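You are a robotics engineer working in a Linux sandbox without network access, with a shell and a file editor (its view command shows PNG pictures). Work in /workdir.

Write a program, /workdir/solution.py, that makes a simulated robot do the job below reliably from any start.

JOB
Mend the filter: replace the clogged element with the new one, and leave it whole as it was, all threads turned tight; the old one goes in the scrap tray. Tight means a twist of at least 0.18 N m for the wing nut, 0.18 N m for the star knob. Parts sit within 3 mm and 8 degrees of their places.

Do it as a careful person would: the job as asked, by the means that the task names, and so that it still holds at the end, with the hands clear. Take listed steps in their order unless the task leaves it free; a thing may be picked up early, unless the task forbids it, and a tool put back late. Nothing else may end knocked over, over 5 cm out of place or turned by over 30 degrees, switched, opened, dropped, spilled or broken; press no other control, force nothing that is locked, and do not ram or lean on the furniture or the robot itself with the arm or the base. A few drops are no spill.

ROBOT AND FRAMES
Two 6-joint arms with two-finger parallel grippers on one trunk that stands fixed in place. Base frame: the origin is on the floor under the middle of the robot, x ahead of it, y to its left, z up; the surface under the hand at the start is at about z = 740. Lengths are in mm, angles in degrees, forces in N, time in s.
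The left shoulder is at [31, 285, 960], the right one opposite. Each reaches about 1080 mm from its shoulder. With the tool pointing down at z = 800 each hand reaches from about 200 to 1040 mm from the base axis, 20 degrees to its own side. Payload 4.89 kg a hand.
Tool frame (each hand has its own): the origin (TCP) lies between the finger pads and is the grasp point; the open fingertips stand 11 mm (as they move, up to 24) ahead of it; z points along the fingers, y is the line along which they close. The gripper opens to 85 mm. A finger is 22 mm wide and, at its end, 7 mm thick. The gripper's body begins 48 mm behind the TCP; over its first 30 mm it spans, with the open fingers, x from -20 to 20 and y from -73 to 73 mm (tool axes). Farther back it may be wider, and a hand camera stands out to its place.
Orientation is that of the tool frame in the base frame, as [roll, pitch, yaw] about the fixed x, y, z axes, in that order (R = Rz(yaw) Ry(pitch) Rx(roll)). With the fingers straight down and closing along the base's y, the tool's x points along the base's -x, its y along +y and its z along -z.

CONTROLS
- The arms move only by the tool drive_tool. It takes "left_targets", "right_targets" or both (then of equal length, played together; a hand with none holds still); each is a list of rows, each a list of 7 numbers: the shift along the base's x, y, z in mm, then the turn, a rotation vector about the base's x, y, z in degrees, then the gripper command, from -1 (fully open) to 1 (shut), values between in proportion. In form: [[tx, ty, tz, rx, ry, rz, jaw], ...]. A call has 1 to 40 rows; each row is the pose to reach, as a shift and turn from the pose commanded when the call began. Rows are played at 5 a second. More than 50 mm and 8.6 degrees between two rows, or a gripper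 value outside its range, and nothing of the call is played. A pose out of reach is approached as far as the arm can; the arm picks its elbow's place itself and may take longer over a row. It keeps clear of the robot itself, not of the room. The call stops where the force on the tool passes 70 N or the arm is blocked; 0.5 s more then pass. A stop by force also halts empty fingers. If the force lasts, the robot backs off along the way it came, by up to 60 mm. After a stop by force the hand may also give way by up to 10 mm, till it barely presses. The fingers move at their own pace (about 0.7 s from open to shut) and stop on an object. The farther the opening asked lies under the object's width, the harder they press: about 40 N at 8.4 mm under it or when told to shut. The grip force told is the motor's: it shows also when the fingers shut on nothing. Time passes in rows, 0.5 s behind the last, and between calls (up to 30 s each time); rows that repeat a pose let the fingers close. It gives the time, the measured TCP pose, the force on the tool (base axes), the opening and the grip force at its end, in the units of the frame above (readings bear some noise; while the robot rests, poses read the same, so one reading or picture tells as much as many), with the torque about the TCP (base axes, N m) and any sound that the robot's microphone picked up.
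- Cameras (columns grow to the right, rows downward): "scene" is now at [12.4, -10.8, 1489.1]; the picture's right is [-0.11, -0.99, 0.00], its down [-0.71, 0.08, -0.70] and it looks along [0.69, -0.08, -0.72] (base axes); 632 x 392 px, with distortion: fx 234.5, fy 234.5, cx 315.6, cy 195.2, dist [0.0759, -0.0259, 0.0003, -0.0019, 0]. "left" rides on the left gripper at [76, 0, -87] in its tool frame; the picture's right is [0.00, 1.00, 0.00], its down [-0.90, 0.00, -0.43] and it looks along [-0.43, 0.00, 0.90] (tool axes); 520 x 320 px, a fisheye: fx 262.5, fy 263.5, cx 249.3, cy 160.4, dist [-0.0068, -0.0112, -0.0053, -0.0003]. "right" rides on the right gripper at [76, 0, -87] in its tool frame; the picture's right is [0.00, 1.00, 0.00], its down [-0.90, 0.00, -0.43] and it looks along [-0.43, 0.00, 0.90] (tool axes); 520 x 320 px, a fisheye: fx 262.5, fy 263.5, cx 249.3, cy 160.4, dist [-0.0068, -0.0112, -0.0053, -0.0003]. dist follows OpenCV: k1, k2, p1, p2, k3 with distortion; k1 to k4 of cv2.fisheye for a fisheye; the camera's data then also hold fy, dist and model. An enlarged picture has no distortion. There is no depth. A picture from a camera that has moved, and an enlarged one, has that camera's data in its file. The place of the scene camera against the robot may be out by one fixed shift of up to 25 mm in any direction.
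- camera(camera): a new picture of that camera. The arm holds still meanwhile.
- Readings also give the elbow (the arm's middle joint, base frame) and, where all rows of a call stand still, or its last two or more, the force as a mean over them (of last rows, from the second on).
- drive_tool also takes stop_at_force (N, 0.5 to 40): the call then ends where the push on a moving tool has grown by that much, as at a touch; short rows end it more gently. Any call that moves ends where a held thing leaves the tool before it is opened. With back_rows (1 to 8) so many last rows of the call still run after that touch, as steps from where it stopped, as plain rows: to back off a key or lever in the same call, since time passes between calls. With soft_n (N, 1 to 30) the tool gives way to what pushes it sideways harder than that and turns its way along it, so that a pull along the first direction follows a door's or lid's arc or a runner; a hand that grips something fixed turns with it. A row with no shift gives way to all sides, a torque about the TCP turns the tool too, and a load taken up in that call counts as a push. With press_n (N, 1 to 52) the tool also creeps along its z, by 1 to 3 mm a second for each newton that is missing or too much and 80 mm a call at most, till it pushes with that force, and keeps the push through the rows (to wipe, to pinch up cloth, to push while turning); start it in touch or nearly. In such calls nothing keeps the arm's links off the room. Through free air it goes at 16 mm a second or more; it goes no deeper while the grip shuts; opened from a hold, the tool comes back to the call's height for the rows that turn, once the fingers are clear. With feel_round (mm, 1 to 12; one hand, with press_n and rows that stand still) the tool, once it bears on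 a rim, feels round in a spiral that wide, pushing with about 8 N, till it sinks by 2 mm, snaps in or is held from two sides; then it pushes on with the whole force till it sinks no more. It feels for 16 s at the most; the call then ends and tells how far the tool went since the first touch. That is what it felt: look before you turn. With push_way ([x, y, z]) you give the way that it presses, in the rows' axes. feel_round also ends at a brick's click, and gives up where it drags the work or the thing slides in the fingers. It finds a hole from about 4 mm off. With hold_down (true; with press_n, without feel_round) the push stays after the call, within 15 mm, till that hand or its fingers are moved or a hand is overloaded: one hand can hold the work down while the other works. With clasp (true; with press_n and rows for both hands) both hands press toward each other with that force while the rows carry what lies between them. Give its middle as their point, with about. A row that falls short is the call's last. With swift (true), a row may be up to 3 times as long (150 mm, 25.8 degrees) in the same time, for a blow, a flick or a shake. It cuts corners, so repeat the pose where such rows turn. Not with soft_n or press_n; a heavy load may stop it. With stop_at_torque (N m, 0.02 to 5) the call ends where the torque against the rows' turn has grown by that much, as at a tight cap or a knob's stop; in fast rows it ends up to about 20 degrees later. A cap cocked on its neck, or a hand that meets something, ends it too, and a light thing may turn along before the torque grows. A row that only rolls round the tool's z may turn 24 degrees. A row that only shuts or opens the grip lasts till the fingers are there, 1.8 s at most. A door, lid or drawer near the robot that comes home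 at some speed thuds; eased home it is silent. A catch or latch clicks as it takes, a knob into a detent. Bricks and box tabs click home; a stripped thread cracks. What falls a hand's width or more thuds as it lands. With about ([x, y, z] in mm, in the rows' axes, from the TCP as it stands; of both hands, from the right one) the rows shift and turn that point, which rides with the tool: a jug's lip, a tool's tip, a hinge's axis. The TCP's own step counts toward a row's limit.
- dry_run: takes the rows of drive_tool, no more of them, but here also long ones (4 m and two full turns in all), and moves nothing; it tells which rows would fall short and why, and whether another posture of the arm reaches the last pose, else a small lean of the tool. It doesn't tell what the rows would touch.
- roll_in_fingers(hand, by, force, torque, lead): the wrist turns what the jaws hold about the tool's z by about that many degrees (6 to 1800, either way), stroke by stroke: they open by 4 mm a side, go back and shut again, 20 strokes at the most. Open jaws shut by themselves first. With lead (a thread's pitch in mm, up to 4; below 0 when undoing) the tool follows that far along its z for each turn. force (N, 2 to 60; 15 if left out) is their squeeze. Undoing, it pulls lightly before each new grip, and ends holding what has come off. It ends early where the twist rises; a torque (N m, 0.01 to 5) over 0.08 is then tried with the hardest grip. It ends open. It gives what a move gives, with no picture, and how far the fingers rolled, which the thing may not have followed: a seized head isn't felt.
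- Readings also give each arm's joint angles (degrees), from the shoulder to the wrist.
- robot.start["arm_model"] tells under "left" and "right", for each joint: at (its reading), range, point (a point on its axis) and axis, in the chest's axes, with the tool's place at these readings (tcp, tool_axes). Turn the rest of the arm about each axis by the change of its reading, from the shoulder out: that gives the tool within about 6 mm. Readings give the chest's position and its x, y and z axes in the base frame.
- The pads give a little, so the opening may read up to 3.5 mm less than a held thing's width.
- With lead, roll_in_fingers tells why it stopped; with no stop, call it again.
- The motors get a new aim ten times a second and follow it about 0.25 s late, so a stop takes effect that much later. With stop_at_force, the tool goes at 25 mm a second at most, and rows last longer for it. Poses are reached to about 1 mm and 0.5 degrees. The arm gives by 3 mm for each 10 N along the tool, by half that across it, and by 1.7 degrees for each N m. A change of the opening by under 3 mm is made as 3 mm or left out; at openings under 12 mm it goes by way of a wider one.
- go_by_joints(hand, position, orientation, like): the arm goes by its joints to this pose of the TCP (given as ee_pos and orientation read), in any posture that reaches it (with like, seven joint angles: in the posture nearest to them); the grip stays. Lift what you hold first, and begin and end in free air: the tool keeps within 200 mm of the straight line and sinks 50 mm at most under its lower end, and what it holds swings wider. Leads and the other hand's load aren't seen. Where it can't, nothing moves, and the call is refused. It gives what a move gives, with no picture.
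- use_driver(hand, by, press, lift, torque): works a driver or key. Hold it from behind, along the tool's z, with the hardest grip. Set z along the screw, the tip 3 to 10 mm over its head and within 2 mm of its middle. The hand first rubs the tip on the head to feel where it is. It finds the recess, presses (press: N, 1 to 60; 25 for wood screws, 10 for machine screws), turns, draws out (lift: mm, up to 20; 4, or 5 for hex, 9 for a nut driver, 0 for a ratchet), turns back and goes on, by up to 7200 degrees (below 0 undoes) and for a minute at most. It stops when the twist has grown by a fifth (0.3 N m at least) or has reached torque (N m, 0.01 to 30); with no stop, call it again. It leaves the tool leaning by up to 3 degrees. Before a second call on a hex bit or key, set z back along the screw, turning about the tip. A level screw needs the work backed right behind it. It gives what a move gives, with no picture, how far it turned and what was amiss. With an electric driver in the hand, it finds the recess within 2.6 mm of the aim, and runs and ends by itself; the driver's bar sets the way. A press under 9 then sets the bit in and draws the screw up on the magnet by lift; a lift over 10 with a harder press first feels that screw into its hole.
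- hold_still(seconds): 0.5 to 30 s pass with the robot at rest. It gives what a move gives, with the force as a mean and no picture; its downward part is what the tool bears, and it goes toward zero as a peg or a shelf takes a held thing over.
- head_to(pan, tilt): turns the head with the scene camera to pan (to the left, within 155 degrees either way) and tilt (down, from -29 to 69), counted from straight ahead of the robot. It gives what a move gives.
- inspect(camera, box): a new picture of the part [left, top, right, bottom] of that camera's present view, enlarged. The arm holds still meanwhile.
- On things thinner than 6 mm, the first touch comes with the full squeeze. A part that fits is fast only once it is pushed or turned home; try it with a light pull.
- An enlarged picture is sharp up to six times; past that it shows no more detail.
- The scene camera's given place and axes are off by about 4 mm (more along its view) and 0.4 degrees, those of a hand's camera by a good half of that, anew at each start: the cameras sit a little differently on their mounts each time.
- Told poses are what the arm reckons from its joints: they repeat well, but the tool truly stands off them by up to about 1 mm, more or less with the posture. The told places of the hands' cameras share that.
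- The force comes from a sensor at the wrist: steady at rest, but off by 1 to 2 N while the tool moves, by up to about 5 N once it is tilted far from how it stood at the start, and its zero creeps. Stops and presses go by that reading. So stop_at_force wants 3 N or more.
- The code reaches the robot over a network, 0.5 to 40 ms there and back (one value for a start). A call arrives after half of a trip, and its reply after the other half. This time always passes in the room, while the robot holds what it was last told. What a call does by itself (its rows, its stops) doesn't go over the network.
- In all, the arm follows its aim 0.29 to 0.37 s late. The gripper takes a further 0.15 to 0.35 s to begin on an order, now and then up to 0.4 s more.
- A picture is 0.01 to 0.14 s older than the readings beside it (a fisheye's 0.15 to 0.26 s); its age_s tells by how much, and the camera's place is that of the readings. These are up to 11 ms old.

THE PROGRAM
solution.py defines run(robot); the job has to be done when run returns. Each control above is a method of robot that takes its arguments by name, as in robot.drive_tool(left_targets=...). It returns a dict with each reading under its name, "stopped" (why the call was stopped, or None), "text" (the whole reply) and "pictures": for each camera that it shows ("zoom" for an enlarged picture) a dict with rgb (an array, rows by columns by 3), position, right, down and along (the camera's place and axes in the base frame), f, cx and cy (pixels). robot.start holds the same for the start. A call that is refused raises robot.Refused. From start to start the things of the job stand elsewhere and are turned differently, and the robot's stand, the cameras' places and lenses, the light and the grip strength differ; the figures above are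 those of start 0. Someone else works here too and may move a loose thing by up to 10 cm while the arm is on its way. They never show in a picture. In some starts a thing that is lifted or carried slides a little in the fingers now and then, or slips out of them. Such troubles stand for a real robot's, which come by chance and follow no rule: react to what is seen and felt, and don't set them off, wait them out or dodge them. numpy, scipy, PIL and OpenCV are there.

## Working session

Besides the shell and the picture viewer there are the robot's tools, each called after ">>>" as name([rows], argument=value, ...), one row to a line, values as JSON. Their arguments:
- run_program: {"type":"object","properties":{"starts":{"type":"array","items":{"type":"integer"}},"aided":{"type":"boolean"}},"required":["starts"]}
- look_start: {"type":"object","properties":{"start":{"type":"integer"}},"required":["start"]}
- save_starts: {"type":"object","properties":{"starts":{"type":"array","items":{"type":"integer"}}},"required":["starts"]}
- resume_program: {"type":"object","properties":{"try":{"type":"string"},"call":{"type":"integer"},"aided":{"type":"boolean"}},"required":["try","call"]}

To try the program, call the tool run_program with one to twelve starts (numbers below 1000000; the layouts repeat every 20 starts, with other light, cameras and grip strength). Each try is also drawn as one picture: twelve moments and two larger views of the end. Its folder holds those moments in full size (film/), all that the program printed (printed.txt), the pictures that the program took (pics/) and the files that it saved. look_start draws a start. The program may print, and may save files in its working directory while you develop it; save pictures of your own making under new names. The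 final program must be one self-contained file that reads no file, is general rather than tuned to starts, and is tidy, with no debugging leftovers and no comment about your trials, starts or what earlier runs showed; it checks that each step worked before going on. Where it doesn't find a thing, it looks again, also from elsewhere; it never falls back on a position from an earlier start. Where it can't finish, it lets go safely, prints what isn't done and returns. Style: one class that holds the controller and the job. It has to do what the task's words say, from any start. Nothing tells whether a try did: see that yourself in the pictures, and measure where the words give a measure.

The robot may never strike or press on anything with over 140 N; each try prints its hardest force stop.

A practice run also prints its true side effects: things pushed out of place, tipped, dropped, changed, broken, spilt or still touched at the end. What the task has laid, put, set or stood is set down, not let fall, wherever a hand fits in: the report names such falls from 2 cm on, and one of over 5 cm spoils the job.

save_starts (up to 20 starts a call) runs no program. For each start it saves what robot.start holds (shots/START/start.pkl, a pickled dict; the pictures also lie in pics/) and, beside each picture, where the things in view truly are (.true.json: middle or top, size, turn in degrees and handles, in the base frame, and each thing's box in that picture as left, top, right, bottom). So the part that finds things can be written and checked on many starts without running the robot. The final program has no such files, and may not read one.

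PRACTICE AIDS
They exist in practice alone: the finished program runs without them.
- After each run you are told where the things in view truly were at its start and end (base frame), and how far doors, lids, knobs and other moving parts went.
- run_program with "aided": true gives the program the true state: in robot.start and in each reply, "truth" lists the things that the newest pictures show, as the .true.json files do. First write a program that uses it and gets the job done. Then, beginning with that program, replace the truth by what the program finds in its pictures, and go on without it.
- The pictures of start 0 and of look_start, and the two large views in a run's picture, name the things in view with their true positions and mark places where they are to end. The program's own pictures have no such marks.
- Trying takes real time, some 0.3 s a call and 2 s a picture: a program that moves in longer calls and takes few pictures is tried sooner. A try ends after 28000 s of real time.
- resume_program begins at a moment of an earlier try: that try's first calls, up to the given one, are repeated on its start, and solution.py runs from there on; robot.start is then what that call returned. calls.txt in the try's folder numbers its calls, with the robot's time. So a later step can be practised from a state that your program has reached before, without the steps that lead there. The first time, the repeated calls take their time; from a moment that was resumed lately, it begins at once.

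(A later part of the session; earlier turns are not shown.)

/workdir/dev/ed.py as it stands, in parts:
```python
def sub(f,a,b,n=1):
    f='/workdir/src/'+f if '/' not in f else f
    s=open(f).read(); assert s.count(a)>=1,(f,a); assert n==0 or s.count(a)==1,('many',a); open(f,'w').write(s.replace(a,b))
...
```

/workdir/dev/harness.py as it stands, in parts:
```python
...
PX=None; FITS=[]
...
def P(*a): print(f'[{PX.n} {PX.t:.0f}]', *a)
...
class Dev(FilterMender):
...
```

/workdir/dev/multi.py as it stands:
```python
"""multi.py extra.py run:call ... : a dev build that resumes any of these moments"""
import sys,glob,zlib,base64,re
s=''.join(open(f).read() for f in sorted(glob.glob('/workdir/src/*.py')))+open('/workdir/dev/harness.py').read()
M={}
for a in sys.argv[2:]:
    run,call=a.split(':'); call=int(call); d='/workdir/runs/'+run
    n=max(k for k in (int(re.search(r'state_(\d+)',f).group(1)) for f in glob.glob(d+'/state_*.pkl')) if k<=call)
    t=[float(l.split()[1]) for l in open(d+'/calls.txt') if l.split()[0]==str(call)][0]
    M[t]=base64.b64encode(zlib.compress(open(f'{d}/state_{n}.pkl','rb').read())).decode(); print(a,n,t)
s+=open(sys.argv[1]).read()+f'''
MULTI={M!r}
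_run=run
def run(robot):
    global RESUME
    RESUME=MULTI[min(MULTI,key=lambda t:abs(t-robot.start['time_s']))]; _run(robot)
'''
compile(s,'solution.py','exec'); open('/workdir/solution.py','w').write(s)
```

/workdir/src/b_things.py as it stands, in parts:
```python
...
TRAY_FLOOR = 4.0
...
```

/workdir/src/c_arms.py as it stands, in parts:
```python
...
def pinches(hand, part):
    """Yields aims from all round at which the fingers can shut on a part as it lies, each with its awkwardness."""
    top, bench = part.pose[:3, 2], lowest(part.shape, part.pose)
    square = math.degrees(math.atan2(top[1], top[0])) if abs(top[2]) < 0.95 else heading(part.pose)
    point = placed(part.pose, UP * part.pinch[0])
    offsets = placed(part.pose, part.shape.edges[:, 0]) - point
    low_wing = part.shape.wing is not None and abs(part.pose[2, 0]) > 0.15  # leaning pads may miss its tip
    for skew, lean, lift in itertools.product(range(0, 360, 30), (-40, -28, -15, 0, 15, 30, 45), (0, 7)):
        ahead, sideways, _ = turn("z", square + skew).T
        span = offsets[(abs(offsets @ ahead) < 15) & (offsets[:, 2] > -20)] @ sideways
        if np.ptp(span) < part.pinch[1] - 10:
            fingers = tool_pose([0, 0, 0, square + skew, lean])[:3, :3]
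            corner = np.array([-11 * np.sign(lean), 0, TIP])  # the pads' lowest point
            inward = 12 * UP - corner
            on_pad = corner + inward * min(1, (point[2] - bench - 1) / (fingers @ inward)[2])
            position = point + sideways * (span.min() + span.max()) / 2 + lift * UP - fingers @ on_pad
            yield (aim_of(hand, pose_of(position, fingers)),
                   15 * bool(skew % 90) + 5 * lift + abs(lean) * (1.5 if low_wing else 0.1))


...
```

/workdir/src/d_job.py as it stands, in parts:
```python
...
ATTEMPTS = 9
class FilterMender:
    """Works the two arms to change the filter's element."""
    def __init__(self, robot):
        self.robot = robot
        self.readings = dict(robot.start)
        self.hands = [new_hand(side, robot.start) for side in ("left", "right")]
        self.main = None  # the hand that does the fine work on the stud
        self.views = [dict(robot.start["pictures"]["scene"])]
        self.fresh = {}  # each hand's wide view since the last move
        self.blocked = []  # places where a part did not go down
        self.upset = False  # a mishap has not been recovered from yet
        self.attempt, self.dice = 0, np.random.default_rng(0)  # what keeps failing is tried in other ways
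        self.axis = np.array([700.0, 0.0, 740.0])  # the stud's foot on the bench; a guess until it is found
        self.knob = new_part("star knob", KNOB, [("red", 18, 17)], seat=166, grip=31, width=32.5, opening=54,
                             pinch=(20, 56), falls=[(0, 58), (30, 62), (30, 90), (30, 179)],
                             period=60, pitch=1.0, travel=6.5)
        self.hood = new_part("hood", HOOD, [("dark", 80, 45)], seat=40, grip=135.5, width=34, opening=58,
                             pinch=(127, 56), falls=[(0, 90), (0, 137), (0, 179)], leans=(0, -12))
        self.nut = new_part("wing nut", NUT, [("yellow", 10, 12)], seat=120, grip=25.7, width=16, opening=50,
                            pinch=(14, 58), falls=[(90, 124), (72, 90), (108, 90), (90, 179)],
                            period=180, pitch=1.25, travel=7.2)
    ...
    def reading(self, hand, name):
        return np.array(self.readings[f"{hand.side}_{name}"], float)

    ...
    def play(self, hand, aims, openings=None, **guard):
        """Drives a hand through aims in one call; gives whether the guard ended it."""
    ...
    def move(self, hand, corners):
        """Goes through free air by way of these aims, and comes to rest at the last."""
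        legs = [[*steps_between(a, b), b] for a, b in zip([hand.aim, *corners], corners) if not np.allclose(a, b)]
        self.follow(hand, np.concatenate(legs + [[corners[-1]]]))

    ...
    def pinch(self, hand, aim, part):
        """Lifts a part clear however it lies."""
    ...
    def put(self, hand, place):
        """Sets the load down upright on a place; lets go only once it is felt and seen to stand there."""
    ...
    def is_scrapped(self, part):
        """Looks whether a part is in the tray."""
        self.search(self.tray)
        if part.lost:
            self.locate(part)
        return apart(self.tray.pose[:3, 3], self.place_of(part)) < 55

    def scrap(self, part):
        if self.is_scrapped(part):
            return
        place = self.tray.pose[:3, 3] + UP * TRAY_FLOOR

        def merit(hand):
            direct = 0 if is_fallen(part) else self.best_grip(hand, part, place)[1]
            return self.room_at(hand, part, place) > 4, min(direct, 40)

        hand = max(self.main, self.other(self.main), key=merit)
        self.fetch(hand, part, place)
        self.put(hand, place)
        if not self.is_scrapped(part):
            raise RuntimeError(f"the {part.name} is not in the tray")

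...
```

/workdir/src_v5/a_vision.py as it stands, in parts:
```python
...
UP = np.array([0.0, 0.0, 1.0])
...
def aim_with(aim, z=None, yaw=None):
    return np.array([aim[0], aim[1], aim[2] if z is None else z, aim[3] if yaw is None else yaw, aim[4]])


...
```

```bash
cd /workdir; rm -rf src_v6; cp -r src src_v6; cat > /tmp/e.py <<'EOF'
import sys; sys.path.insert(0,'/workdir/dev')
from ed import *
sub(D,'''        self.upset = False  # a mishap has not been recovered from yet
''','''        self.upset = False  # a mishap has not been recovered from yet
        self.set_in_tray = False  # the clogged element has been set down there by hand
''')
sub(D,'''        if self.is_scrapped(part):
            return
        place = self.tray.pose[:3, 3] + UP * TRAY_FLOOR
''','''        """Sets a part down in the tray. If it has fallen in, it is taken up again if it can be."""
        if self.is_scrapped(part) and (self.set_in_tray or self.attempt == ATTEMPTS - 1):
            return
        place, self.set_in_tray = self.tray.pose[:3, 3] + UP * TRAY_FLOOR, False
''')
sub(D,'''        self.put(hand, place)
        if not self.is_scrapped(part):''','''        self.put(hand, place)
        self.set_in_tray = True
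        if not self.is_scrapped(part):''')
sub(C,'''(-40, -28, -15, 0, 15, 30, 45), (0, 7)):''','''(-40, -28, -15, 0, 15, 30, 45), (0, 7, 20)):''')
sub(C,'''        span = offsets[(abs(offsets @ ahead) < 15) & (offsets[:, 2] > -20)] @ sideways
        if np.ptp(span) < part.pinch[1] - 10:
''','''        between = offsets[(abs(offsets @ ahead) < 15) & (offsets[:, 2] > -20)]
        span, top_span = between @ sideways, between[between[:, 2] > min(15, between[:, 2].max() - 1)] @ sideways
        has_tall_sides = between[:, 2].max() > 20 and np.ptp(top_span) > np.ptp(span) - 1
        if np.ptp(span) < part.pinch[1] - 10 and (lift < 10 or has_tall_sides):
''')
EOF
python3 /tmp/e.py; sed -n '/^def pinches/,/^def wall/p' src/c_arms.py
cat > dev/x_tray.py <<'EOF'
class Stop(Exception): pass
_td=Dev.touch_down
def td(s, hand, z, beyond):
    if hand.load is s.old and not getattr(s,'dropped',0):
        s.dropped=1
        if s.tray.pose[0,3]<720 or PX.t>445:
            a=hand.aim.copy(); lean=a[4]+(62 if a[4]<0 else -62); a[4]=lean; a[2]-=75
            s.move(hand,[aim_with(a,hand.aim[2]),a])
        FilterMender.play(s, hand, [hand.aim]*4, [hand.width+16]*4); P('  DROP over tray'); s.move(hand,[aim_with(hand.aim,hand.hover)]); hand.opening=0; FilterMender.play(s, hand, [hand.aim]*5)
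        raise RuntimeError('injected drop')
    return _td(s, hand, z, beyond)
Dev.touch_down=td
def EXTRA(m):
    for h in m.hands: h.opening=min(85,m.reading(h,'width'))
    p=m.persist
    def once(*a):
        r=p(*a)
        if m.count>=m.skip: P('RESULT',r); p(m.withdraw); raise Stop
        return r
    m.persist=once
    try: m.run()
    except Stop: pass
EOF
python3 dev/multi.py dev/x_tray.py 053_start25:281 053_start26:300 053_start30:277
```

```text
def pinches(hand, part):
    """Yields aims from all round at which the fingers can shut on a part as it lies, each with its awkwardness."""
    top, bench = part.pose[:3, 2], lowest(part.shape, part.pose)
    square = math.degrees(math.atan2(top[1], top[0])) if abs(top[2]) < 0.95 else heading(part.pose)
    point = placed(part.pose, UP * part.pinch[0])
    offsets = placed(part.pose, part.shape.edges[:, 0]) - point
    low_wing = part.shape.wing is not None and abs(part.pose[2, 0]) > 0.15  # leaning pads may miss its tip
    for skew, lean, lift in itertools.product(range(0, 360, 30), (-40, -28, -15, 0, 15, 30, 45), (0, 7, 20)):
        ahead, sideways, _ = turn("z", square + skew).T
        between = offsets[(abs(offsets @ ahead) < 15) & (offsets[:, 2] > -20)]
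        span, top_span = between @ sideways, between[between[:, 2] > min(15, between[:, 2].max() - 1)] @ sideways
        has_tall_sides = between[:, 2].max() > 20 and np.ptp(top_span) > np.ptp(span) - 1
        if np.ptp(span) < part.pinch[1] - 10 and (lift < 10 or has_tall_sides):
            fingers = tool_pose([0, 0, 0, square + skew, lean])[:3, :3]
            corner = np.array([-11 * np.sign(lean), 0, TIP])  # the pads' lowest point
            inward = 12 * UP - corner
            on_pad = corner + inward * min(1, (point[2] - bench - 1) / (fingers @ inward)[2])
            position = point + sideways * (span.min() + span.max()) / 2 + lift * UP - fingers @ on_pad
            yield (aim_of(hand, pose_of(position, fingers)),
                   15 * bool(skew % 90) + 5 * lift + abs(lean) * (1.5 if low_wing else 0.1))


def wall_pinches(hand, part):
053_start25:281 281 401.1
053_start26:300 300 426.0
053_start30:277 277 406.1
```

>>> resume_program(try="053_start25", call=281, aided=true)

```text
start 25: the program ran to its end; ended at 531 s after 83 calls; force stops 0; side effects: fl old was dropped, not set down; picture: runs/060_start25/film.png
truly, at the start (base frame, mm): new element middle [627.0, -263.0, 772.0], turned -169.0 degrees; filter hood middle [670.0, 20.0, 843.0], turned -90.0 degrees; star knob middle [670.0, 20.0, 919.0], turned -90.0 degrees; scrap top [750.0, 380.0, 744.0], turned -90.0 degrees
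truly, at the end (base frame, mm): new element middle [627.0, -263.0, 772.0], turned -169.0 degrees; retaining plate middle [541.0, -133.0, 750.0], turned -90.0 degrees; filter hood middle [523.0, 197.0, 803.0], turned -90.0 degrees; wing nut middle [503.0, -10.0, 750.0], turned 157.0 degrees; star knob middle [700.0, -148.0, 753.0], turned -60.0 degrees; clogged element middle [750.0, 380.0, 776.0], turned -81.0 degrees; scrap top [750.0, 380.0, 744.0], turned -90.0 degrees
[360 526] RESULT True
```

>>> resume_program(try="053_start26", call=300, aided=true)

```text
start 26: the program ran to its end; ended at 763 s after 195 calls; force stops 0; side effects: none; picture: runs/061_start26/film.png
truly, at the start (base frame, mm): new element middle [727.0, -138.0, 772.0], turned -59.0 degrees; filter hood middle [670.0, 20.0, 843.0], turned -90.0 degrees; star knob middle [670.0, 20.0, 919.0], turned -90.0 degrees; scrap top [750.0, 380.0, 744.0], turned -90.0 degrees; scrap tray middle [750.0, 380.0, 755.0], turned -90.0 degrees
truly, at the end (base frame, mm): 
[491 758] RESULT True
```

>>> resume_program(try="053_start30", call=277, aided=true)

```text
start 30: the program ran to its end; ended at 732 s after 169 calls; force stops 0; side effects: none; picture: runs/062_start30/film.png
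truly, at the start (base frame, mm): new element middle [678.0, -368.0, 772.0], turned -105.0 degrees; filter hood middle [620.0, 20.0, 843.0], turned -90.0 degrees; star knob middle [620.0, 20.0, 919.0], turned -90.0 degrees; scrap top [700.0, 380.0, 744.0], turned -90.0 degrees
truly, at the end (base frame, mm): new element middle [678.0, -368.0, 772.0], turned -105.0 degrees; retaining plate middle [491.0, -133.0, 750.0], turned -90.0 degrees; filter hood middle [551.0, 208.0, 803.0], turned -90.0 degrees; wing nut middle [749.0, -133.0, 750.0], turned 155.0 degrees; star knob middle [619.0, -150.0, 753.0], turned -59.0 degrees; clogged element middle [701.0, 381.0, 776.0], turned 178.0 degrees; scrap top [700.0, 380.0, 744.0], turned -90.0 degrees
[442 727] RESULT True
```

```bash
cd /workdir; for d in runs/06[012]_*; do echo == $d; grep -A100 "DROP" $d/log.txt | grep "clogged\|trouble\|ROOM\|pinched\|RESULT" | cut -c1-150 | head -22; done
```

```text
== runs/060_start25
trouble: injected drop
[318 437]   match l clogged element [0.68, 0.31] [723.38 379.13 740.1 ] -0 t0 err [ 0.38  1.13 -3.9 ] tilt 0
[321 437]   match l clogged element [0.68, 0.59] [723.36 379.13 740.1 ] -0 t0 err [ 0.36  1.13 -3.9 ] tilt 0
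[324 479]   match l clogged element [0.7, 0.63] [722.41 378.56 740.1 ] -0 t0 err [-0.59  0.56 -3.9 ] tilt 0
[326 479]   match l clogged element [0.7, 0.71] [722.22 378.51 740.1 ] -0 t0 err [-0.78  0.51 -3.9 ] tilt 0
[329 485]   match l clogged element [0.71, 0.61] [722.62 378.6  740.1 ] -0 t0 err [-0.38  0.6  -3.9 ] tilt 0
[332 490]   match l clogged element [0.71, 0.69] [723.95 378.63 740.1 ] -0 t0 err [ 0.95  0.63 -3.9 ] tilt 0
[337 500]   match l clogged element [0.7] [724.48 378.09 740.1 ] -0 t0 err [ 1.48  0.09 -3.9 ] tilt 0
[339 502]   grasp l clogged element [732.29 378.63 803.1    0.    25.  ] z 802.9 yaw 0 F [ 0.4 -2.5  0.8] Tz -0.17 w 57.6 g 42.6
[344 507]   grip clogged element [0.54, 0.72] True moved [ 4.07  0.86 -7.34] tilt 0.8 foot [749.14 381.16 898.23] err [0.72 0.16 4.23] tilt 0
[353 520]   grip clogged element [0.69, 0.69] True moved [ 0.05 -0.3  -0.1 ] tilt 0.2 foot [750.08 379.98 748.58] err [0.16 0.03 4.58] tilt 1
[358 526]   match l clogged element [0.69] [750.47 380.23 744.1 ] -0 t0 err [0.47 0.23 0.1 ] tilt 0
[360 526] RESULT True
== runs/061_start26
trouble: injected drop
[340 465]   match l clogged element [0.19, 0.73] [771.33 397.42 770.7 ] -157 t91 err [ 2.82  1.07 -3.07] tilt 90
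[353 513]   match l clogged element [0.23, 0.57] [767.62 397.17 769.4 ] -157 t90 err [-0.78  0.51 -3.68] tilt 90
[358 528]   match l clogged element [0.17, 0.52] [767.85 396.71 769.26] -157 t90 err [-0.51 -0.02 -3.74] tilt 90
[360 528]   match l clogged element [0.18, 0.55] [708.61 371.31 769.15] 23 t88 err [-0.97 -0.14 -2.87] tilt 90
[363 534]   match l clogged element [0.19, 0.49] [708.52 370.96 769.21] 23 t89 err [-1.1  -0.36 -3.27] tilt 90
[363 534]   best pinch clogged element tilt 89 at [ 67.81 364.41   0.  ] ('left', array([737.91, 383.64, 802.  , -66.66,  -0.  ]))
[369 549]   pinched z 802.2 yaw -67 F [ 0.1  0.  -0.1] Tz -0.02 w 64.0 g 27.2
[377 565]   laid clogged element tilt 89 low -3.8 [701.53 187.02 798.3  -90.4    2.62] z 798.3 yaw -90 F [ 0.1 -0.1  0.2] Tz -0.01 w 64.0 g 27.8
[385 571]   match l clogged element [0.19, 0.49] NONE [702.09 199.23 740.4 ] 
[386 571]   match l clogged element [0.14, 0.31] NONE [682.09  91.23 740.4 ] 
[387 571]   match l clogged element [0.08, 0.29] NONE [722.09 287.23 740.4 ] 
[389 571]   match r clogged element [0.29, 0.35] NONE [678.09 131.23 740.4 ] 
[390 571]   match r clogged element [0.28, 0.65] [670.26 187.71 769.2 ] -3 t88 err [ 0.2  -1.84  1.33] tilt 90
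[393 588]   match l clogged element [0.2, 0.55] [668.28 187.35 769.18] -0 t90 err [-1.72 -0.9   0.24] tilt 90
[393 588]   best pinch clogged element tilt 90 at [ 30.19 167.87   0.  ] ('left', array([ 719.38,  186.95,  780.86, -180.45,  -15.  ]))
[401 608]   pinched z 781.0 yaw -180 F [ 0.1 -0.3 -0.1] Tz -0.03 w 57.6 g 27.7
[411 630]   laid clogged element tilt 13 low -0.6 [669.71 189.49 798.3   34.45  62.  ] z 798.3 yaw 34 F [ 0.5 -1.  -0.2] Tz -0.1 w 57.6 g 28.0
[419 635]   match l clogged element [0.66, 0.64] [663.33 185.4  740.4 ] -0 t0 err [ 1.33  0.4  -5.6 ] tilt 167 (old)
[422 641]   match l clogged element [0.66, 0.66] [664.28 186.72 740.4 ] -0 t0 err [ 2.28  1.72 -5.6 ] tilt 167 (old)
[425 645]   match l clogged element [0.67, 0.66] [663.33 186.95 740.4 ] -0 t0 err [ 1.33  1.95 -5.6 ] tilt 167 (old)
[430 654]   match l clogged element [0.05] NONE [663.33 186.95 740.4 ] 
== runs/062_start30
trouble: injected drop
[331 505]   match l clogged element [0.21, 0.59] [654.52 364.51 769.08] -8 t88 err [ 6.18  3.11 -2.59] tilt 90
[334 505]   match l clogged element [0.23, 0.59] [654.47 364.59 769.06] -8 t88 err [ 6.13  3.12 -2.68] tilt 90
[339 548]   match l clogged element [0.14, 0.45] [682.49 373.86 768.4 ] -97 t79 err [ -1.04 -14.38   1.38] tilt 90
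[341 548]   match l clogged element [0.21, 0.42] NONE [679.7  358.91 740.3 ] 
[342 548]   match l clogged element [0.09, 0.35] NONE [699.7  466.91 740.3 ] 
[344 548]   match r clogged element [0.28, 0.69] [716.84 346.37 775.22] 167 t96 err [ 5.95 -2.91 -0.95] tilt 90
[347 558]   match l clogged element [0.16, 0.42] [681.89 372.81 768.47] -96 t79 err [ -1.43 -15.47   1.37] tilt 90
[347 558]   best pinch clogged element tilt 79 at [ 58.87 322.62   0.  ] ('right', array([676.33, 320.29, 794.91,  83.94, -28.  ]))
[355 578]   pinched z 795.3 yaw 84 F [0.7 0.4 0.5] Tz 0.01 w 64.0 g 40.2
[367 603]   laid clogged element tilt 1 low 11.6 [ 441.21    4.71  809.3  -118.86   51.18] z 809.3 yaw -119 F [1.2 2.  0.9] Tz -0.04 w 64.0 g 40.2
[373 607]   match r clogged element [0.17, 0.61] [420.07  31.26 769.51] -30 t90 err [-1.1  -0.54  0.31] tilt 90
[378 616]   match r clogged element [0.16, 0.57] [420.78  31.46 769.12] -30 t90 err [-0.47 -0.47  0.31] tilt 90
[378 616]   best pinch clogged element tilt 90 at [-171.17   -3.38    0.  ] ('right', array([467.31,   4.8 , 780.  , 150.15, -28.  ]))
[386 633]   pinched z 779.8 yaw 150 F [ 0.5 -1.5  1.1] Tz -0.07 w 57.3 g 40.9
[398 660]   laid clogged element tilt 0 low 0.7 [ 444.75    9.81  795.3  -118.21   61.36] z 795.3 yaw -118 F [2.1 1.9 2.2] Tz 0.01 w 57.3 g 40.8
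[404 665]   match r clogged element [0.66, 0.66] [450.47  18.06 740.3 ] -0 t0 err [-0.53 -0.94  0.3 ] tilt 0
[409 674]   match r clogged element [0.66, 0.66] [451.07  18.07 740.3 ] -0 t0 err [ 0.07 -0.93  0.3 ] tilt 0
[414 687]   match l clogged element [0.67, 0.68] [454.99  21.05 740.3 ] -0 t0 err [3.99 2.05 0.3 ] tilt 0
[419 698]   match l clogged element [0.67] [454.46  20.26 740.3 ] -0 t0 err [3.46 1.26 0.3 ] tilt 0
[421 701]   grasp l clogged element [462.21  16.88 803.3  -30.    25.  ] z 804.0 yaw -30 F [-1.3  1.   0.2] Tz 0.05 w 57.3 g 40.3
[426 708]   grip clogged element [0.43, 0.69] True moved [ 4.37  2.31 -7.49] tilt 0.7 foot [703.78 386.36 899.34] err [1.4  2.52 9.33] tilt 0
```

```bash
cd /workdir; grep -A100 "\[430 654" runs/061_start26/log.txt | grep "clogged\|trouble\|ROOM\|pinched\|RESULT\|touch\|tray" | cut -c1-150 | head -22; python3 - <<'EOF'
from PIL import Image
Image.open('runs/061_start26/film.png').crop((0,400,1280,1000)).save('/tmp/m.png')
EOF
```

```text
[430 654]   match l clogged element [0.05] NONE [663.33 186.95 740.4 ] 
trouble: the clogged element is not where it was
[442 658]   match l clogged element [0.13, 0.3] NONE [650.09  83.23 740.4 ] 
[443 658]   match l clogged element [0.68, 0.34] [735.55 130.29 740.4 ] -0 t0 err [-3.45  0.29  0.4 ] tilt 180
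[451 697]   match l scrap tray [0.65] [743.34 380.6  740.4 ] 89 t0 err [-6.66  0.6 ]
[452 697]   match r clogged element [0.69, 0.38] [739.33 129.24 740.4 ] -0 t0 err [ 0.33 -0.76  0.4 ] tilt 180
[457 711]   match l clogged element [0.66, 0.66] [737.89 129.77 740.4 ] -0 t0 err [-1.11 -0.23  0.4 ] tilt 180
[459 711]   match l clogged element [0.66, 0.67] [737.88 129.75 740.4 ] -0 t0 err [-1.12 -0.25  0.4 ] tilt 180
[462 718]   match l clogged element [0.65, 0.66] [738.07 129.7  740.4 ] -0 t0 err [-0.93 -0.3   0.4 ] tilt 180
[465 723]   match l clogged element [0.65, 0.6] [737.88 128.35 740.4 ] -0 t0 err [-1.12 -1.65  0.4 ] tilt 180
[470 732]   match l clogged element [0.68] [737.86 127.92 740.4 ] -0 t0 err [-1.14 -2.08  0.4 ] tilt 180
[472 735]   grasp l clogged element [743.78 134.25 803.4   45.    25.  ] z 803.9 yaw 45 F [ 0.5 -1.1 -0.3] Tz -0.07 w 57.6 g 28.2
[477 740]   grip clogged element [0.62, 0.7] True moved [-2.3  -0.27  2.4 ] tilt 0.5 foot [744.5  381.06 887.15] err [-0.7  -2.14 -2.85] tilt 180
[483 753]   touch True -3.4 z 807.6 yaw 45 F [ 0.5 -0.9  0.2] Tz -0.09 w 57.6 g 27.9
[484 753]   grip clogged element [0.67, 0.68] True moved [ 0.06  0.25 -0.12] tilt 0.3 foot [743.87 380.44 741.14] err [-1.07 -1.71 -2.86] tilt 180
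[489 758]   match l clogged element [0.66] [743.2  380.19 744.4 ] -0 t0 err [-1.8  -1.81  0.4 ] tilt 180 (old)
[491 758]   match l scrap tray [0.73] [748.16 377.63 740.4 ] 90 t0 err [-1.84 -2.37]
[491 758] RESULT True
```

View /tmp/m.png

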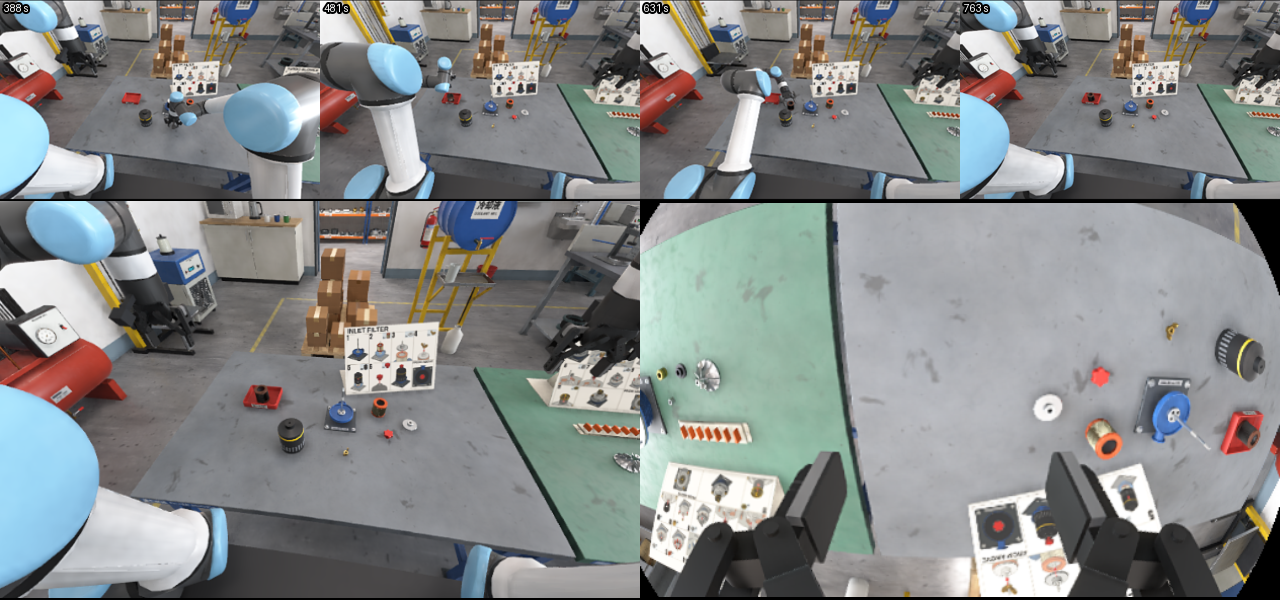

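```bash
cd /workdir && ls && wc -l src/* && grep -n "between" src/*.py | head -30
```

```text
dev
pics
runs
shots
sol_048.py
sol_058.py
solution.py
src
src_v1
src_v2
src_v3
src_v4
src_v5
src_v6
start0
summ.py
  319 src/a_vision.py
  157 src/b_things.py
  122 src/c_arms.py
  744 src/d_job.py
 1342 total
src/a_vision.py:50:def steps_between(a, b, shift=45.0, swing=7.0):
src/c_arms.py:101:        between = offsets[(abs(offsets @ ahead) < 15) & (offsets[:, 2] > -20)]
src/c_arms.py:102:        span, top_span = between @ sideways, between[between[:, 2] > min(15, between[:, 2].max() - 1)] @ sideways
src/c_arms.py:103:        has_tall_sides = between[:, 2].max() > 20 and np.ptp(top_span) > np.ptp(span) - 1
src/d_job.py:7:MARGIN = 35.0  # kept between a travelling arm and all else
src/d_job.py:89:        legs = [[*steps_between(a, b), b] for a, b in zip([hand.aim, *corners], corners) if not np.allclose(a, b)]
src/d_job.py:97:        aims = steps_between(hand.aim, aim_with(hand.aim, z), step)
src/d_job.py:111:            self.play(hand, [*steps_between(hand.aim, aim_with(hand.aim, hand.hover), 15)]
src/d_job.py:144:            aims = np.concatenate([steps_between(a, b, 15, 8) for a, b in zip(way, way[1:])])
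src/d_job.py:459:        aims = steps_between(hand.aim, aim_with(hand.aim, yaw=yaw), swing=swing)
src/d_job.py:465:        back = steps_between(level, aim, swing=23.5)
src/d_job.py:468:            raise RuntimeError(f"the {part.name} is not between the fingers")
src/d_job.py:482:                if not self.play(hand, steps_between(hand.aim, aim_with(hand.aim, z + 12), 1.5), stop_at_force=8):
```

```bash
cd /workdir && diff -r src_v6 src | head -150
```

```text
diff -r src_v6/c_arms.py src/c_arms.py
99c99
<     for skew, lean, lift in itertools.product(range(0, 360, 30), (-40, -28, -15, 0, 15, 30, 45), (0, 7)):
---
>     for skew, lean, lift in itertools.product(range(0, 360, 30), (-40, -28, -15, 0, 15, 30, 45), (0, 7, 20)):
101,102c101,104
<         span = offsets[(abs(offsets @ ahead) < 15) & (offsets[:, 2] > -20)] @ sideways
<         if np.ptp(span) < part.pinch[1] - 10:
---
>         between = offsets[(abs(offsets @ ahead) < 15) & (offsets[:, 2] > -20)]
>         span, top_span = between @ sideways, between[between[:, 2] > min(15, between[:, 2].max() - 1)] @ sideways
>         has_tall_sides = between[:, 2].max() > 20 and np.ptp(top_span) > np.ptp(span) - 1
>         if np.ptp(span) < part.pinch[1] - 10 and (lift < 10 or has_tall_sides):
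diff -r src_v6/d_job.py src/d_job.py
24a25
>         self.set_in_tray = False  # the clogged element has been set down there by hand
659c660,661
<         if self.is_scrapped(part):
---
>         """Sets a part down in the tray. If it has fallen in, it is taken up again if it can be."""
>         if self.is_scrapped(part) and (self.set_in_tray or self.attempt == ATTEMPTS - 1):
661c663
<         place = self.tray.pose[:3, 3] + UP * TRAY_FLOOR
---
>         place, self.set_in_tray = self.tray.pose[:3, 3] + UP * TRAY_FLOOR, False
669a672
>         self.set_in_tray = True
```

```bash
cd /workdir && cat src/c_arms.py && cat src/b_things.py
```

```text
# ---------------------------------------------------------------- the arms

OPEN = 85.0
ROLL = 167.0  # how far the wrist is rolled to either side
LEANS = (-40, 62)  # how far the hand can lean close over the bench
UPPER_ARM, FOREARM, WRIST, HAND = 425.0, 392.0, 100.0, 242.0
HAND_BALLS = [(0, 0, -70, 28), (0, 0, -100, 42), (0, 0, -145, 46), (0, 0, -195, 48), (0, 0, -265, 54),
              (82, 0, -103, 32), (45, 0, -118, 26), (-50, 0, -120, 28)]


def new_hand(side, start):
    joints = start["arm_model"][side]
    tool = pose_of(start[f"{side}_ee_pos"], turn("xyz", start[f"{side}_orientation"]))
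    shoulder = np.add(joints["point"][0], start["chest position"])
    hand = SimpleNamespace(
        side=side, shoulder=shoulder, rest=np.array([480, 1.07 * shoulder[1], 1190, 0, 0]),
        offset=np.subtract(joints["point"][5], joints["point"][0]) @ joints["axis"][1],
        lens=moved(start["pictures"][side], np.linalg.inv(tool)), mount=np.eye(4),
        sent=tool, opening=OPEN, hover=0.0, load=None, grip=None, width=0.0)
    hand.aim = aim_of(hand, tool)
    return hand


def facing(hand, points):
    """The heading of the arm's plane when its wrist is over these points."""
    x, y = np.moveaxis(points[..., :2] - hand.shoulder[:2], -1, 0)
    return np.degrees(np.arctan2(y, x) - np.arcsin(np.clip(hand.offset / np.hypot(x, y), -1, 1)))


def aim_of(hand, tool):
    ahead = facing(hand, placed(tool, -HAND * UP))
    return np.array([*tool[:3, 3], ahead + wrap(heading(tool) - ahead),
                     math.degrees(math.atan2(tool[2, 0], -tool[2, 2]))])


def aim_for(part, grip, place, yaw):
    """The aim at which a part rests on a place, as upright as can be, if grip is its pose in the tool frame."""
    aim = np.array([0, 0, 0, yaw, np.clip(math.degrees(math.atan2(grip[0, 2], -grip[2, 2])), *LEANS)])
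    tool = tool_pose(aim)
    fingertips = placed(tool, np.array([(-11, 0, TIP), (11, 0, TIP)]))
    aim[:3] = place - [*(tool @ grip)[:2, 3], min(lowest(part.shape, tool @ grip), *fingertips[:, 2])]
    return aim


def arm_balls(hand, aims):
    """Middles and radii of balls that cover the arm, hand and load at each aim, and the reach left to spare."""
    tools = tool_pose(aims)
    knuckle = tools[:, :3, 3] - HAND * tools[:, :3, 2]
    ahead = facing(hand, knuckle)
    sideways = turn("z", ahead[:, None])[:, :, 1]
    outward = np.cross(tools[:, :3, 2], sideways)
    inner = knuckle - WRIST * outward / np.linalg.norm(outward, axis=1, keepdims=True)
    wrist = inner - hand.offset * sideways
    span = np.linalg.norm(wrist - hand.shoulder, axis=1, keepdims=True)
    way = (wrist - hand.shoulder) / span
    along = (span ** 2 + UPPER_ARM ** 2 - FOREARM ** 2) / (2 * span)
    elbow = hand.shoulder + along * way + np.sqrt(np.maximum(UPPER_ARM ** 2 - along ** 2, 0)) * np.cross(way, sideways)
    links = [(hand.shoulder + hand.offset * sideways, elbow + hand.offset * sideways, 62, 8), (elbow, wrist, 48, 9),
             (wrist + 0.25 * (wrist - inner), inner, 58, 5), (inner + 0.3 * (inner - knuckle), knuckle, 56, 4)]
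    half = (hand.width if hand.load else hand.opening) / 2
    balls = HAND_BALLS + [(0, side * y, z, radius) for side in (-1, 1) for y, z, radius in
                          ((half + 4, 12, 12), (half + 7, -8, 13), (half + 12, -30, 20), (half / 2 + 30, -58, 24))]
    if hand.load:
        balls += [(*point, 3) for point in placed(hand.grip, hand.load.shape.cloud)]
    balls = np.array(balls, float)
    middles = np.concatenate([np.linspace(a, b, count, axis=1) for a, b, _, count in links]
                             + [placed(tools, balls[:, :3])], 1)
    radii = np.concatenate([[radius] * count for _, _, radius, count in links] + [balls[:, 3]])
    roll = np.degrees(np.arctan2((outward * tools[:, :3, 1]).sum(1), -(outward * tools[:, :3, 0]).sum(1)))
    roll = aims[:, 3] - ahead + wrap(-roll - aims[:, 3] + ahead)
    bend = np.degrees(np.arcsin(abs((tools[:, :3, 2] * sideways).sum(1))))  # of the hand, out of the arm's plane
    spare = np.min([UPPER_ARM + FOREARM - 8 - span[:, 0], span[:, 0] - 230, knuckle[:, 0] - 230,
                    5 * (174 - abs(roll)), 5 * (52 - bend)], 0)
    return middles, radii, spare


def routes(start, goal):
    """Ways from one aim to another that go up, across and down; short and level ones first."""
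    ways, top = [], max(start[2], goal[2])
    for lift, (z0, z1) in itertools.product(range(0, 300, 30), [(top, top), (start[2], goal[2])]):
        up, over = aim_with(start, z0 + lift), aim_with(goal, z1 + lift)
        middle = (up + over) / 2
        bends = [middle * [1, 1, 1, 1, 0]] + [middle + [*by, 0, 0] for by in [*ring(120, 0, 6), *ring(240, 0, 6)]]
        for bend in [[]] + [[aim] for aim in bends]:
            detour = math.dist(bend[0], middle) if bend else 0
            ways.append((2 * (lift + detour) + 70 * (z0 != z1), [start, up, *bend, over, goal]))
    return [way for _, way in sorted(ways, key=lambda entry: entry[0])]


def pinches(hand, part):
    """Yields aims from all round at which the fingers can shut on a part as it lies, each with its awkwardness."""
    top, bench = part.pose[:3, 2], lowest(part.shape, part.pose)
    square = math.degrees(math.atan2(top[1], top[0])) if abs(top[2]) < 0.95 else heading(part.pose)
    point = placed(part.pose, UP * part.pinch[0])
    offsets = placed(part.pose, part.shape.edges[:, 0]) - point
    low_wing = part.shape.wing is not None and abs(part.pose[2, 0]) > 0.15  # leaning pads may miss its tip
    for skew, lean, lift in itertools.product(range(0, 360, 30), (-40, -28, -15, 0, 15, 30, 45), (0, 7, 20)):
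        ahead, sideways, _ = turn("z", square + skew).T
        between = offsets[(abs(offsets @ ahead) < 15) & (offsets[:, 2] > -20)]
        span, top_span = between @ sideways, between[between[:, 2] > min(15, between[:, 2].max() - 1)] @ sideways
        has_tall_sides = between[:, 2].max() > 20 and np.ptp(top_span) > np.ptp(span) - 1
        if np.ptp(span) < part.pinch[1] - 10 and (lift < 10 or has_tall_sides):
            fingers = tool_pose([0, 0, 0, square + skew, lean])[:3, :3]
            corner = np.array([-11 * np.sign(lean), 0, TIP])  # the pads' lowest point
            inward = 12 * UP - corner
            on_pad = corner + inward * min(1, (point[2] - bench - 1) / (fingers @ inward)[2])
            position = point + sideways * (span.min() + span.max()) / 2 + lift * UP - fingers @ on_pad
            yield (aim_of(hand, pose_of(position, fingers)),
                   15 * bool(skew % 90) + 5 * lift + abs(lean) * (1.5 if low_wing else 0.1))


def wall_pinches(hand, part):
    """Yields the like for a hollow part that lies mouth up, with one finger in it and one outside."""
    top = part.pose[:3, 2]
    square = math.degrees(math.atan2(top[1], top[0]))
    for skew, lean, side in itertools.product(range(0, 360, 30), (-28, -15, 0, 15, 30), (-1, 1)):
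        fingers = tool_pose([0, 0, 0, square + skew, lean])[:3, :3]
        if top @ fingers[:, 2] > 0.84 and abs(top @ fingers[:, 1]) < 0.15:
            wall = placed(part.pose, 12 * UP) + side * (part.shape.radius - 1.5) * fingers[:, 1]
            yield aim_of(hand, pose_of(wall - 12 * fingers[:, 2], fingers)), 0


# ---------------------------------------------------------------- the things

STUD = 179.0  # the stud's tip, over the bench
TRAY_FLOOR = 4.0

KNOB = turned_shape(
    [(3.3, 0), (9, 0), (9, 14), (15.5, 14), (16.46, 15.1), (16.46, 24.1), (14.73, 26), (0, 26), (0, 14), (3.3, 14)],
    [(3.3, 0), (9, 0), (16.46, 15.1), (16.46, 24.1), (14.73, 26)], lobes=1.92)
HOOD = turned_shape(
    [(0, 0), (44.8, 0), (44.8, 100), (16.9, 110), (16.9, 126), (0, 126)],
    [(44.8, 0), (45, 80), (45, 88), (44.8, 100), (16.9, 110), (16.9, 126), (3.55, 126)])
NUT = turned_shape(
    [(4.3, 0), (7.95, 0), (7.95, 10.6), (7.55, 11), (5.2, 11), (4.3, 10.1)],
    [(4.3, 0), (7.95, 0), (7.95, 10.6), (7.55, 11), (5.2, 11), (4.3, 10.1)],
    wing=[(7.9, 2.1), (16.9, 8.1), (19.4, 16), (16.9, 20), (11.9, 19), (6.4, 11)])
PLATE = turned_shape(
    [(4.7, 0), (16.5, 0), (16.5, 5), (27.8, 5), (27.8, 8.3), (10.85, 8.3), (10.85, 20.4), (4.7, 20.4)],
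    [(4.7, 0), (16.5, 0), (27.8, 5), (27.8, 8.3), (10.85, 8.3), (10.85, 20.4), (4.7, 20.4)])
ELEMENT = turned_shape(
    [(17.3, 0), (28.85, 0), (28.85, 63), (27.85, 64), (18.3, 64), (17.3, 63)],
    [(17.3, 0), (28.85, 1), (28.85, 57.3), (28.85, 63), (27.85, 64), (18.3, 64), (17.3, 63), (17.3, 58)])
DISH = turned_shape(
    [(0, 30), (50, 30), (50, 44), (4, 44), (4, STUD), (0, STUD)], [(50, 44)])
BASE = flat_shape(  # with its four bolts, and the blue nozzle on its x side
    [rectangle(-65, 65, 65, 5)],
    [((-65, -65, 5), (130, 0, 0), (0, 130, 0)), ((50, -18, 38), (30, 0, 0), (0, 36, 0)),
     ((80, -18, 10), (0, 36, 0), (0, 0, 28))]
    + [((x, y, 11), (8, 0, 0), (0, 8, 0)) for x in (-59, 51) for y in (-59, 51)], 4)
TRAY = flat_shape(
    [rectangle(-75, 75, 60, 30), rectangle(-71, 71, 56, 30)],
    [((-75, -60, 30), (150, 0, 0), (0, 120, 0))], 6)
LEAFLET = flat_shape(
    [[(-210, -96, 0), (-210, 54, 265), (210, 54, 265), (210, -96, 0),
      (-210, -96, 0), (-210, 96, 0), (210, 96, 0), (210, -96, 0)]],
    [((-210, -96, 0), (420, 0, 0), (0, 150, 265)), ((-210, 96, 0), (420, 0, 0), (0, -42, 200))]
    + [((x, -96, 0), (0, 192, 0), (0, 0, 40)) for x in (-210, 210)], 45)


def new_thing(name, shape, marks=(), period=0):
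    """marks: its patches of colour as (tint, height, radius). period: the turn after which it looks the same."""
    return SimpleNamespace(name=name, shape=shape, marks=marks, period=period, pose=None, lost=False, missed_at=[])


def new_part(name, shape, marks, seat, grip, width, opening, pinch, falls, leans=(0,), period=0, pitch=0, travel=0):
    """A thing that is handled.

    seat: its foot over the bench when fitted. grip: the TCP over its foot. travel: its thread's length.
    falls: the ways it may lie, as (spin, tilt). pinch: where it is held then, as (height, opening).
    """
    part = new_thing(name, shape, marks, period)
    grips = [np.linalg.inv(tool_pose([lean / 3, 0, grip, 0, lean])) for lean in leans]
    vars(part).update(seat=seat, grips=grips, width=width, opening=opening, pinch=pinch, falls=falls,
                      pitch=pitch, travel=travel, stroke=period and 330 // period * period)
    return part


def lowest(shape, poses):
    return placed(poses, shape.edges[:, 0])[..., 2].min(-1)


def is_fallen(part):
    return tilt_of(part.pose) > 10


def is_mouth_up(part):
    """Whether a part that is too wide for the fingers lies on its neck."""
    return 2 * part.shape.radius > OPEN and tilt_of(part.pose) > 115


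# ---------------------------------------------------------------- searching

def ramp(value, low, high):
    return np.clip((value - low) / (high - low), 0, 1).astype(np.float32)


def tints(pic):
    """Maps from 0 to 1 of the colours that the things have, with the colour cast taken out."""
    if "tints" not in pic:
        rgb = pic["rgb"].astype(np.float32) / 255
        top, low = rgb.max(2), rgb.min(2)
        grey = (top - low < 0.25 * top) & (top > 0.15) & (top < 0.97)
        if grey.mean() > 0.02:
            cast = np.median(rgb[grey] / rgb[grey].mean(1, keepdims=True), 0)
            rgb = np.where(low[..., None] > 0.95, rgb, rgb / cast).astype(np.float32)
        hue, saturation, value = cv2.split(cv2.cvtColor(rgb, cv2.COLOR_RGB2HSV))
        hue = wrap(hue)
        vivid = ramp(saturation, 0.15, 0.33) * ramp(value, 0.1, 0.2)
        orange = vivid * ramp(hue, 6, 11) * ramp(hue, 40, 31)
        pic["tints"] = {
            "red": vivid * ramp(hue, -22, -12) * ramp(hue, 12, 7),
            "orange": orange,
            "bright orange": orange * ramp(saturation * (1 + value), 0.8, 0.95),
            "yellow": vivid * ramp(hue, 26, 34) * ramp(hue, 72, 62),
            "blue": vivid * ramp(hue, -165, -155) * ramp(hue, -120, -130) * ramp(saturation, 0.3, 0.4),
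            "dark": ramp(value / np.percentile(value, 75), 0.75, 0.5),
        }
    return pic["tints"]


def sightings(pic, thing, centre, reach):
    """Places round a centre where a picture seems to show a thing standing, the likeliest first."""
    step = 4
    places = grid(centre, reach, step)
    likeness = 1.0
    for tint, z, radius in thing.marks:
        patch = sample(tints(pic)[tint], project(pic, places + UP * z))
        near, far = (cv2.GaussianBlur(patch, (0, 0), scale * radius / step) for scale in (0.5, 1.5))
        likeness = likeness * np.maximum(near - far, 0)
    if not thing.marks:
        blur = max(2, round(3 * pic["f"] / (pic["position"][2] - centre[2])))
        likeness = np.array([edge_score(pic, blur, row[:, None, None] + thing.shape.edges[::4]) for row in places])
    peaks = (likeness == cv2.dilate(likeness, np.ones((13, 13)))) & (likeness > 0.1 ** max(len(thing.marks), 1))
    return places[peaks][np.argsort(-likeness[peaks])]


def is_clean(pic, pose):
    """Whether an element has the orange caps of the new one, and not the brown ones of the clogged one."""
    caps = project(pic, placed(pose, np.array([ring(24, 2, 24), ring(24, ELEMENT.height - 2, 24)])))
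    return sample(tints(pic)["bright orange"], caps).mean(1).max() > 0.25


def standing_poses(thing, place):
    """Upright poses of a thing on a place, turned every way that makes it look different."""
    return [pose_of(place, turn("z", yaw)) for yaw in range(0, thing.period or 1, 30)]


def askew_poses(part, place):
    """The poses in which a part may be caught on the stud: over its place, upright or leaning any way."""
    return [nudged(part.shape, pose, np.eye(3), np.array([0, 0, z, *lean]))
            for pose in standing_poses(part, place) for z in (5, 30) for lean in [0 * UP, *ring(15, 0, 6)]]


def lying_poses(part, place):
    """The poses in which a part may lie with its middle over a place."""
    shape = part.shape
    rotations = [turn("zyz", [*fall, yaw]) for fall in part.falls for yaw in range(0, 360, 30)]
    return [pose_of(place - rotation @ shape.middle * [1, 1, 0] - UP * lowest(shape, pose_of(0 * UP, rotation)),
                    rotation) for rotation in rotations]


def nozzle_heading(pics, axis):
    around = ring(70, 24, 120)
    x, y, _ = sum(sample(tints(pic)["blue"], project(pic, axis + around)) for pic in pics) @ around
    return math.degrees(math.atan2(y, x))


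def best_stance(shape, pics, centre, reach, step, yaws):
    """The upright pose round a centre at which these pictures best show a flat-faced shape, and its score."""
    places = grid(centre, reach, step).astype(np.float32)
    scores = np.zeros((len(yaws),) + places.shape[:2], np.float32)
    for (i, yaw), pic in itertools.product(enumerate(yaws), pics):
        score = edge_score(pic, 2.0, places[:, :, None, None] + np.float32(shape.edges @ turn("z", yaw).T))
        scores[i] += score if "tool" in pic else cv2.dilate(score, np.ones((2 * round(15 / step) + 1,) * 2))
    i, j, k = np.unravel_index(scores.argmax(), scores.shape)
    return pose_of(places[j, k], turn("z", yaws[i])), scores.max() / len(pics)
```

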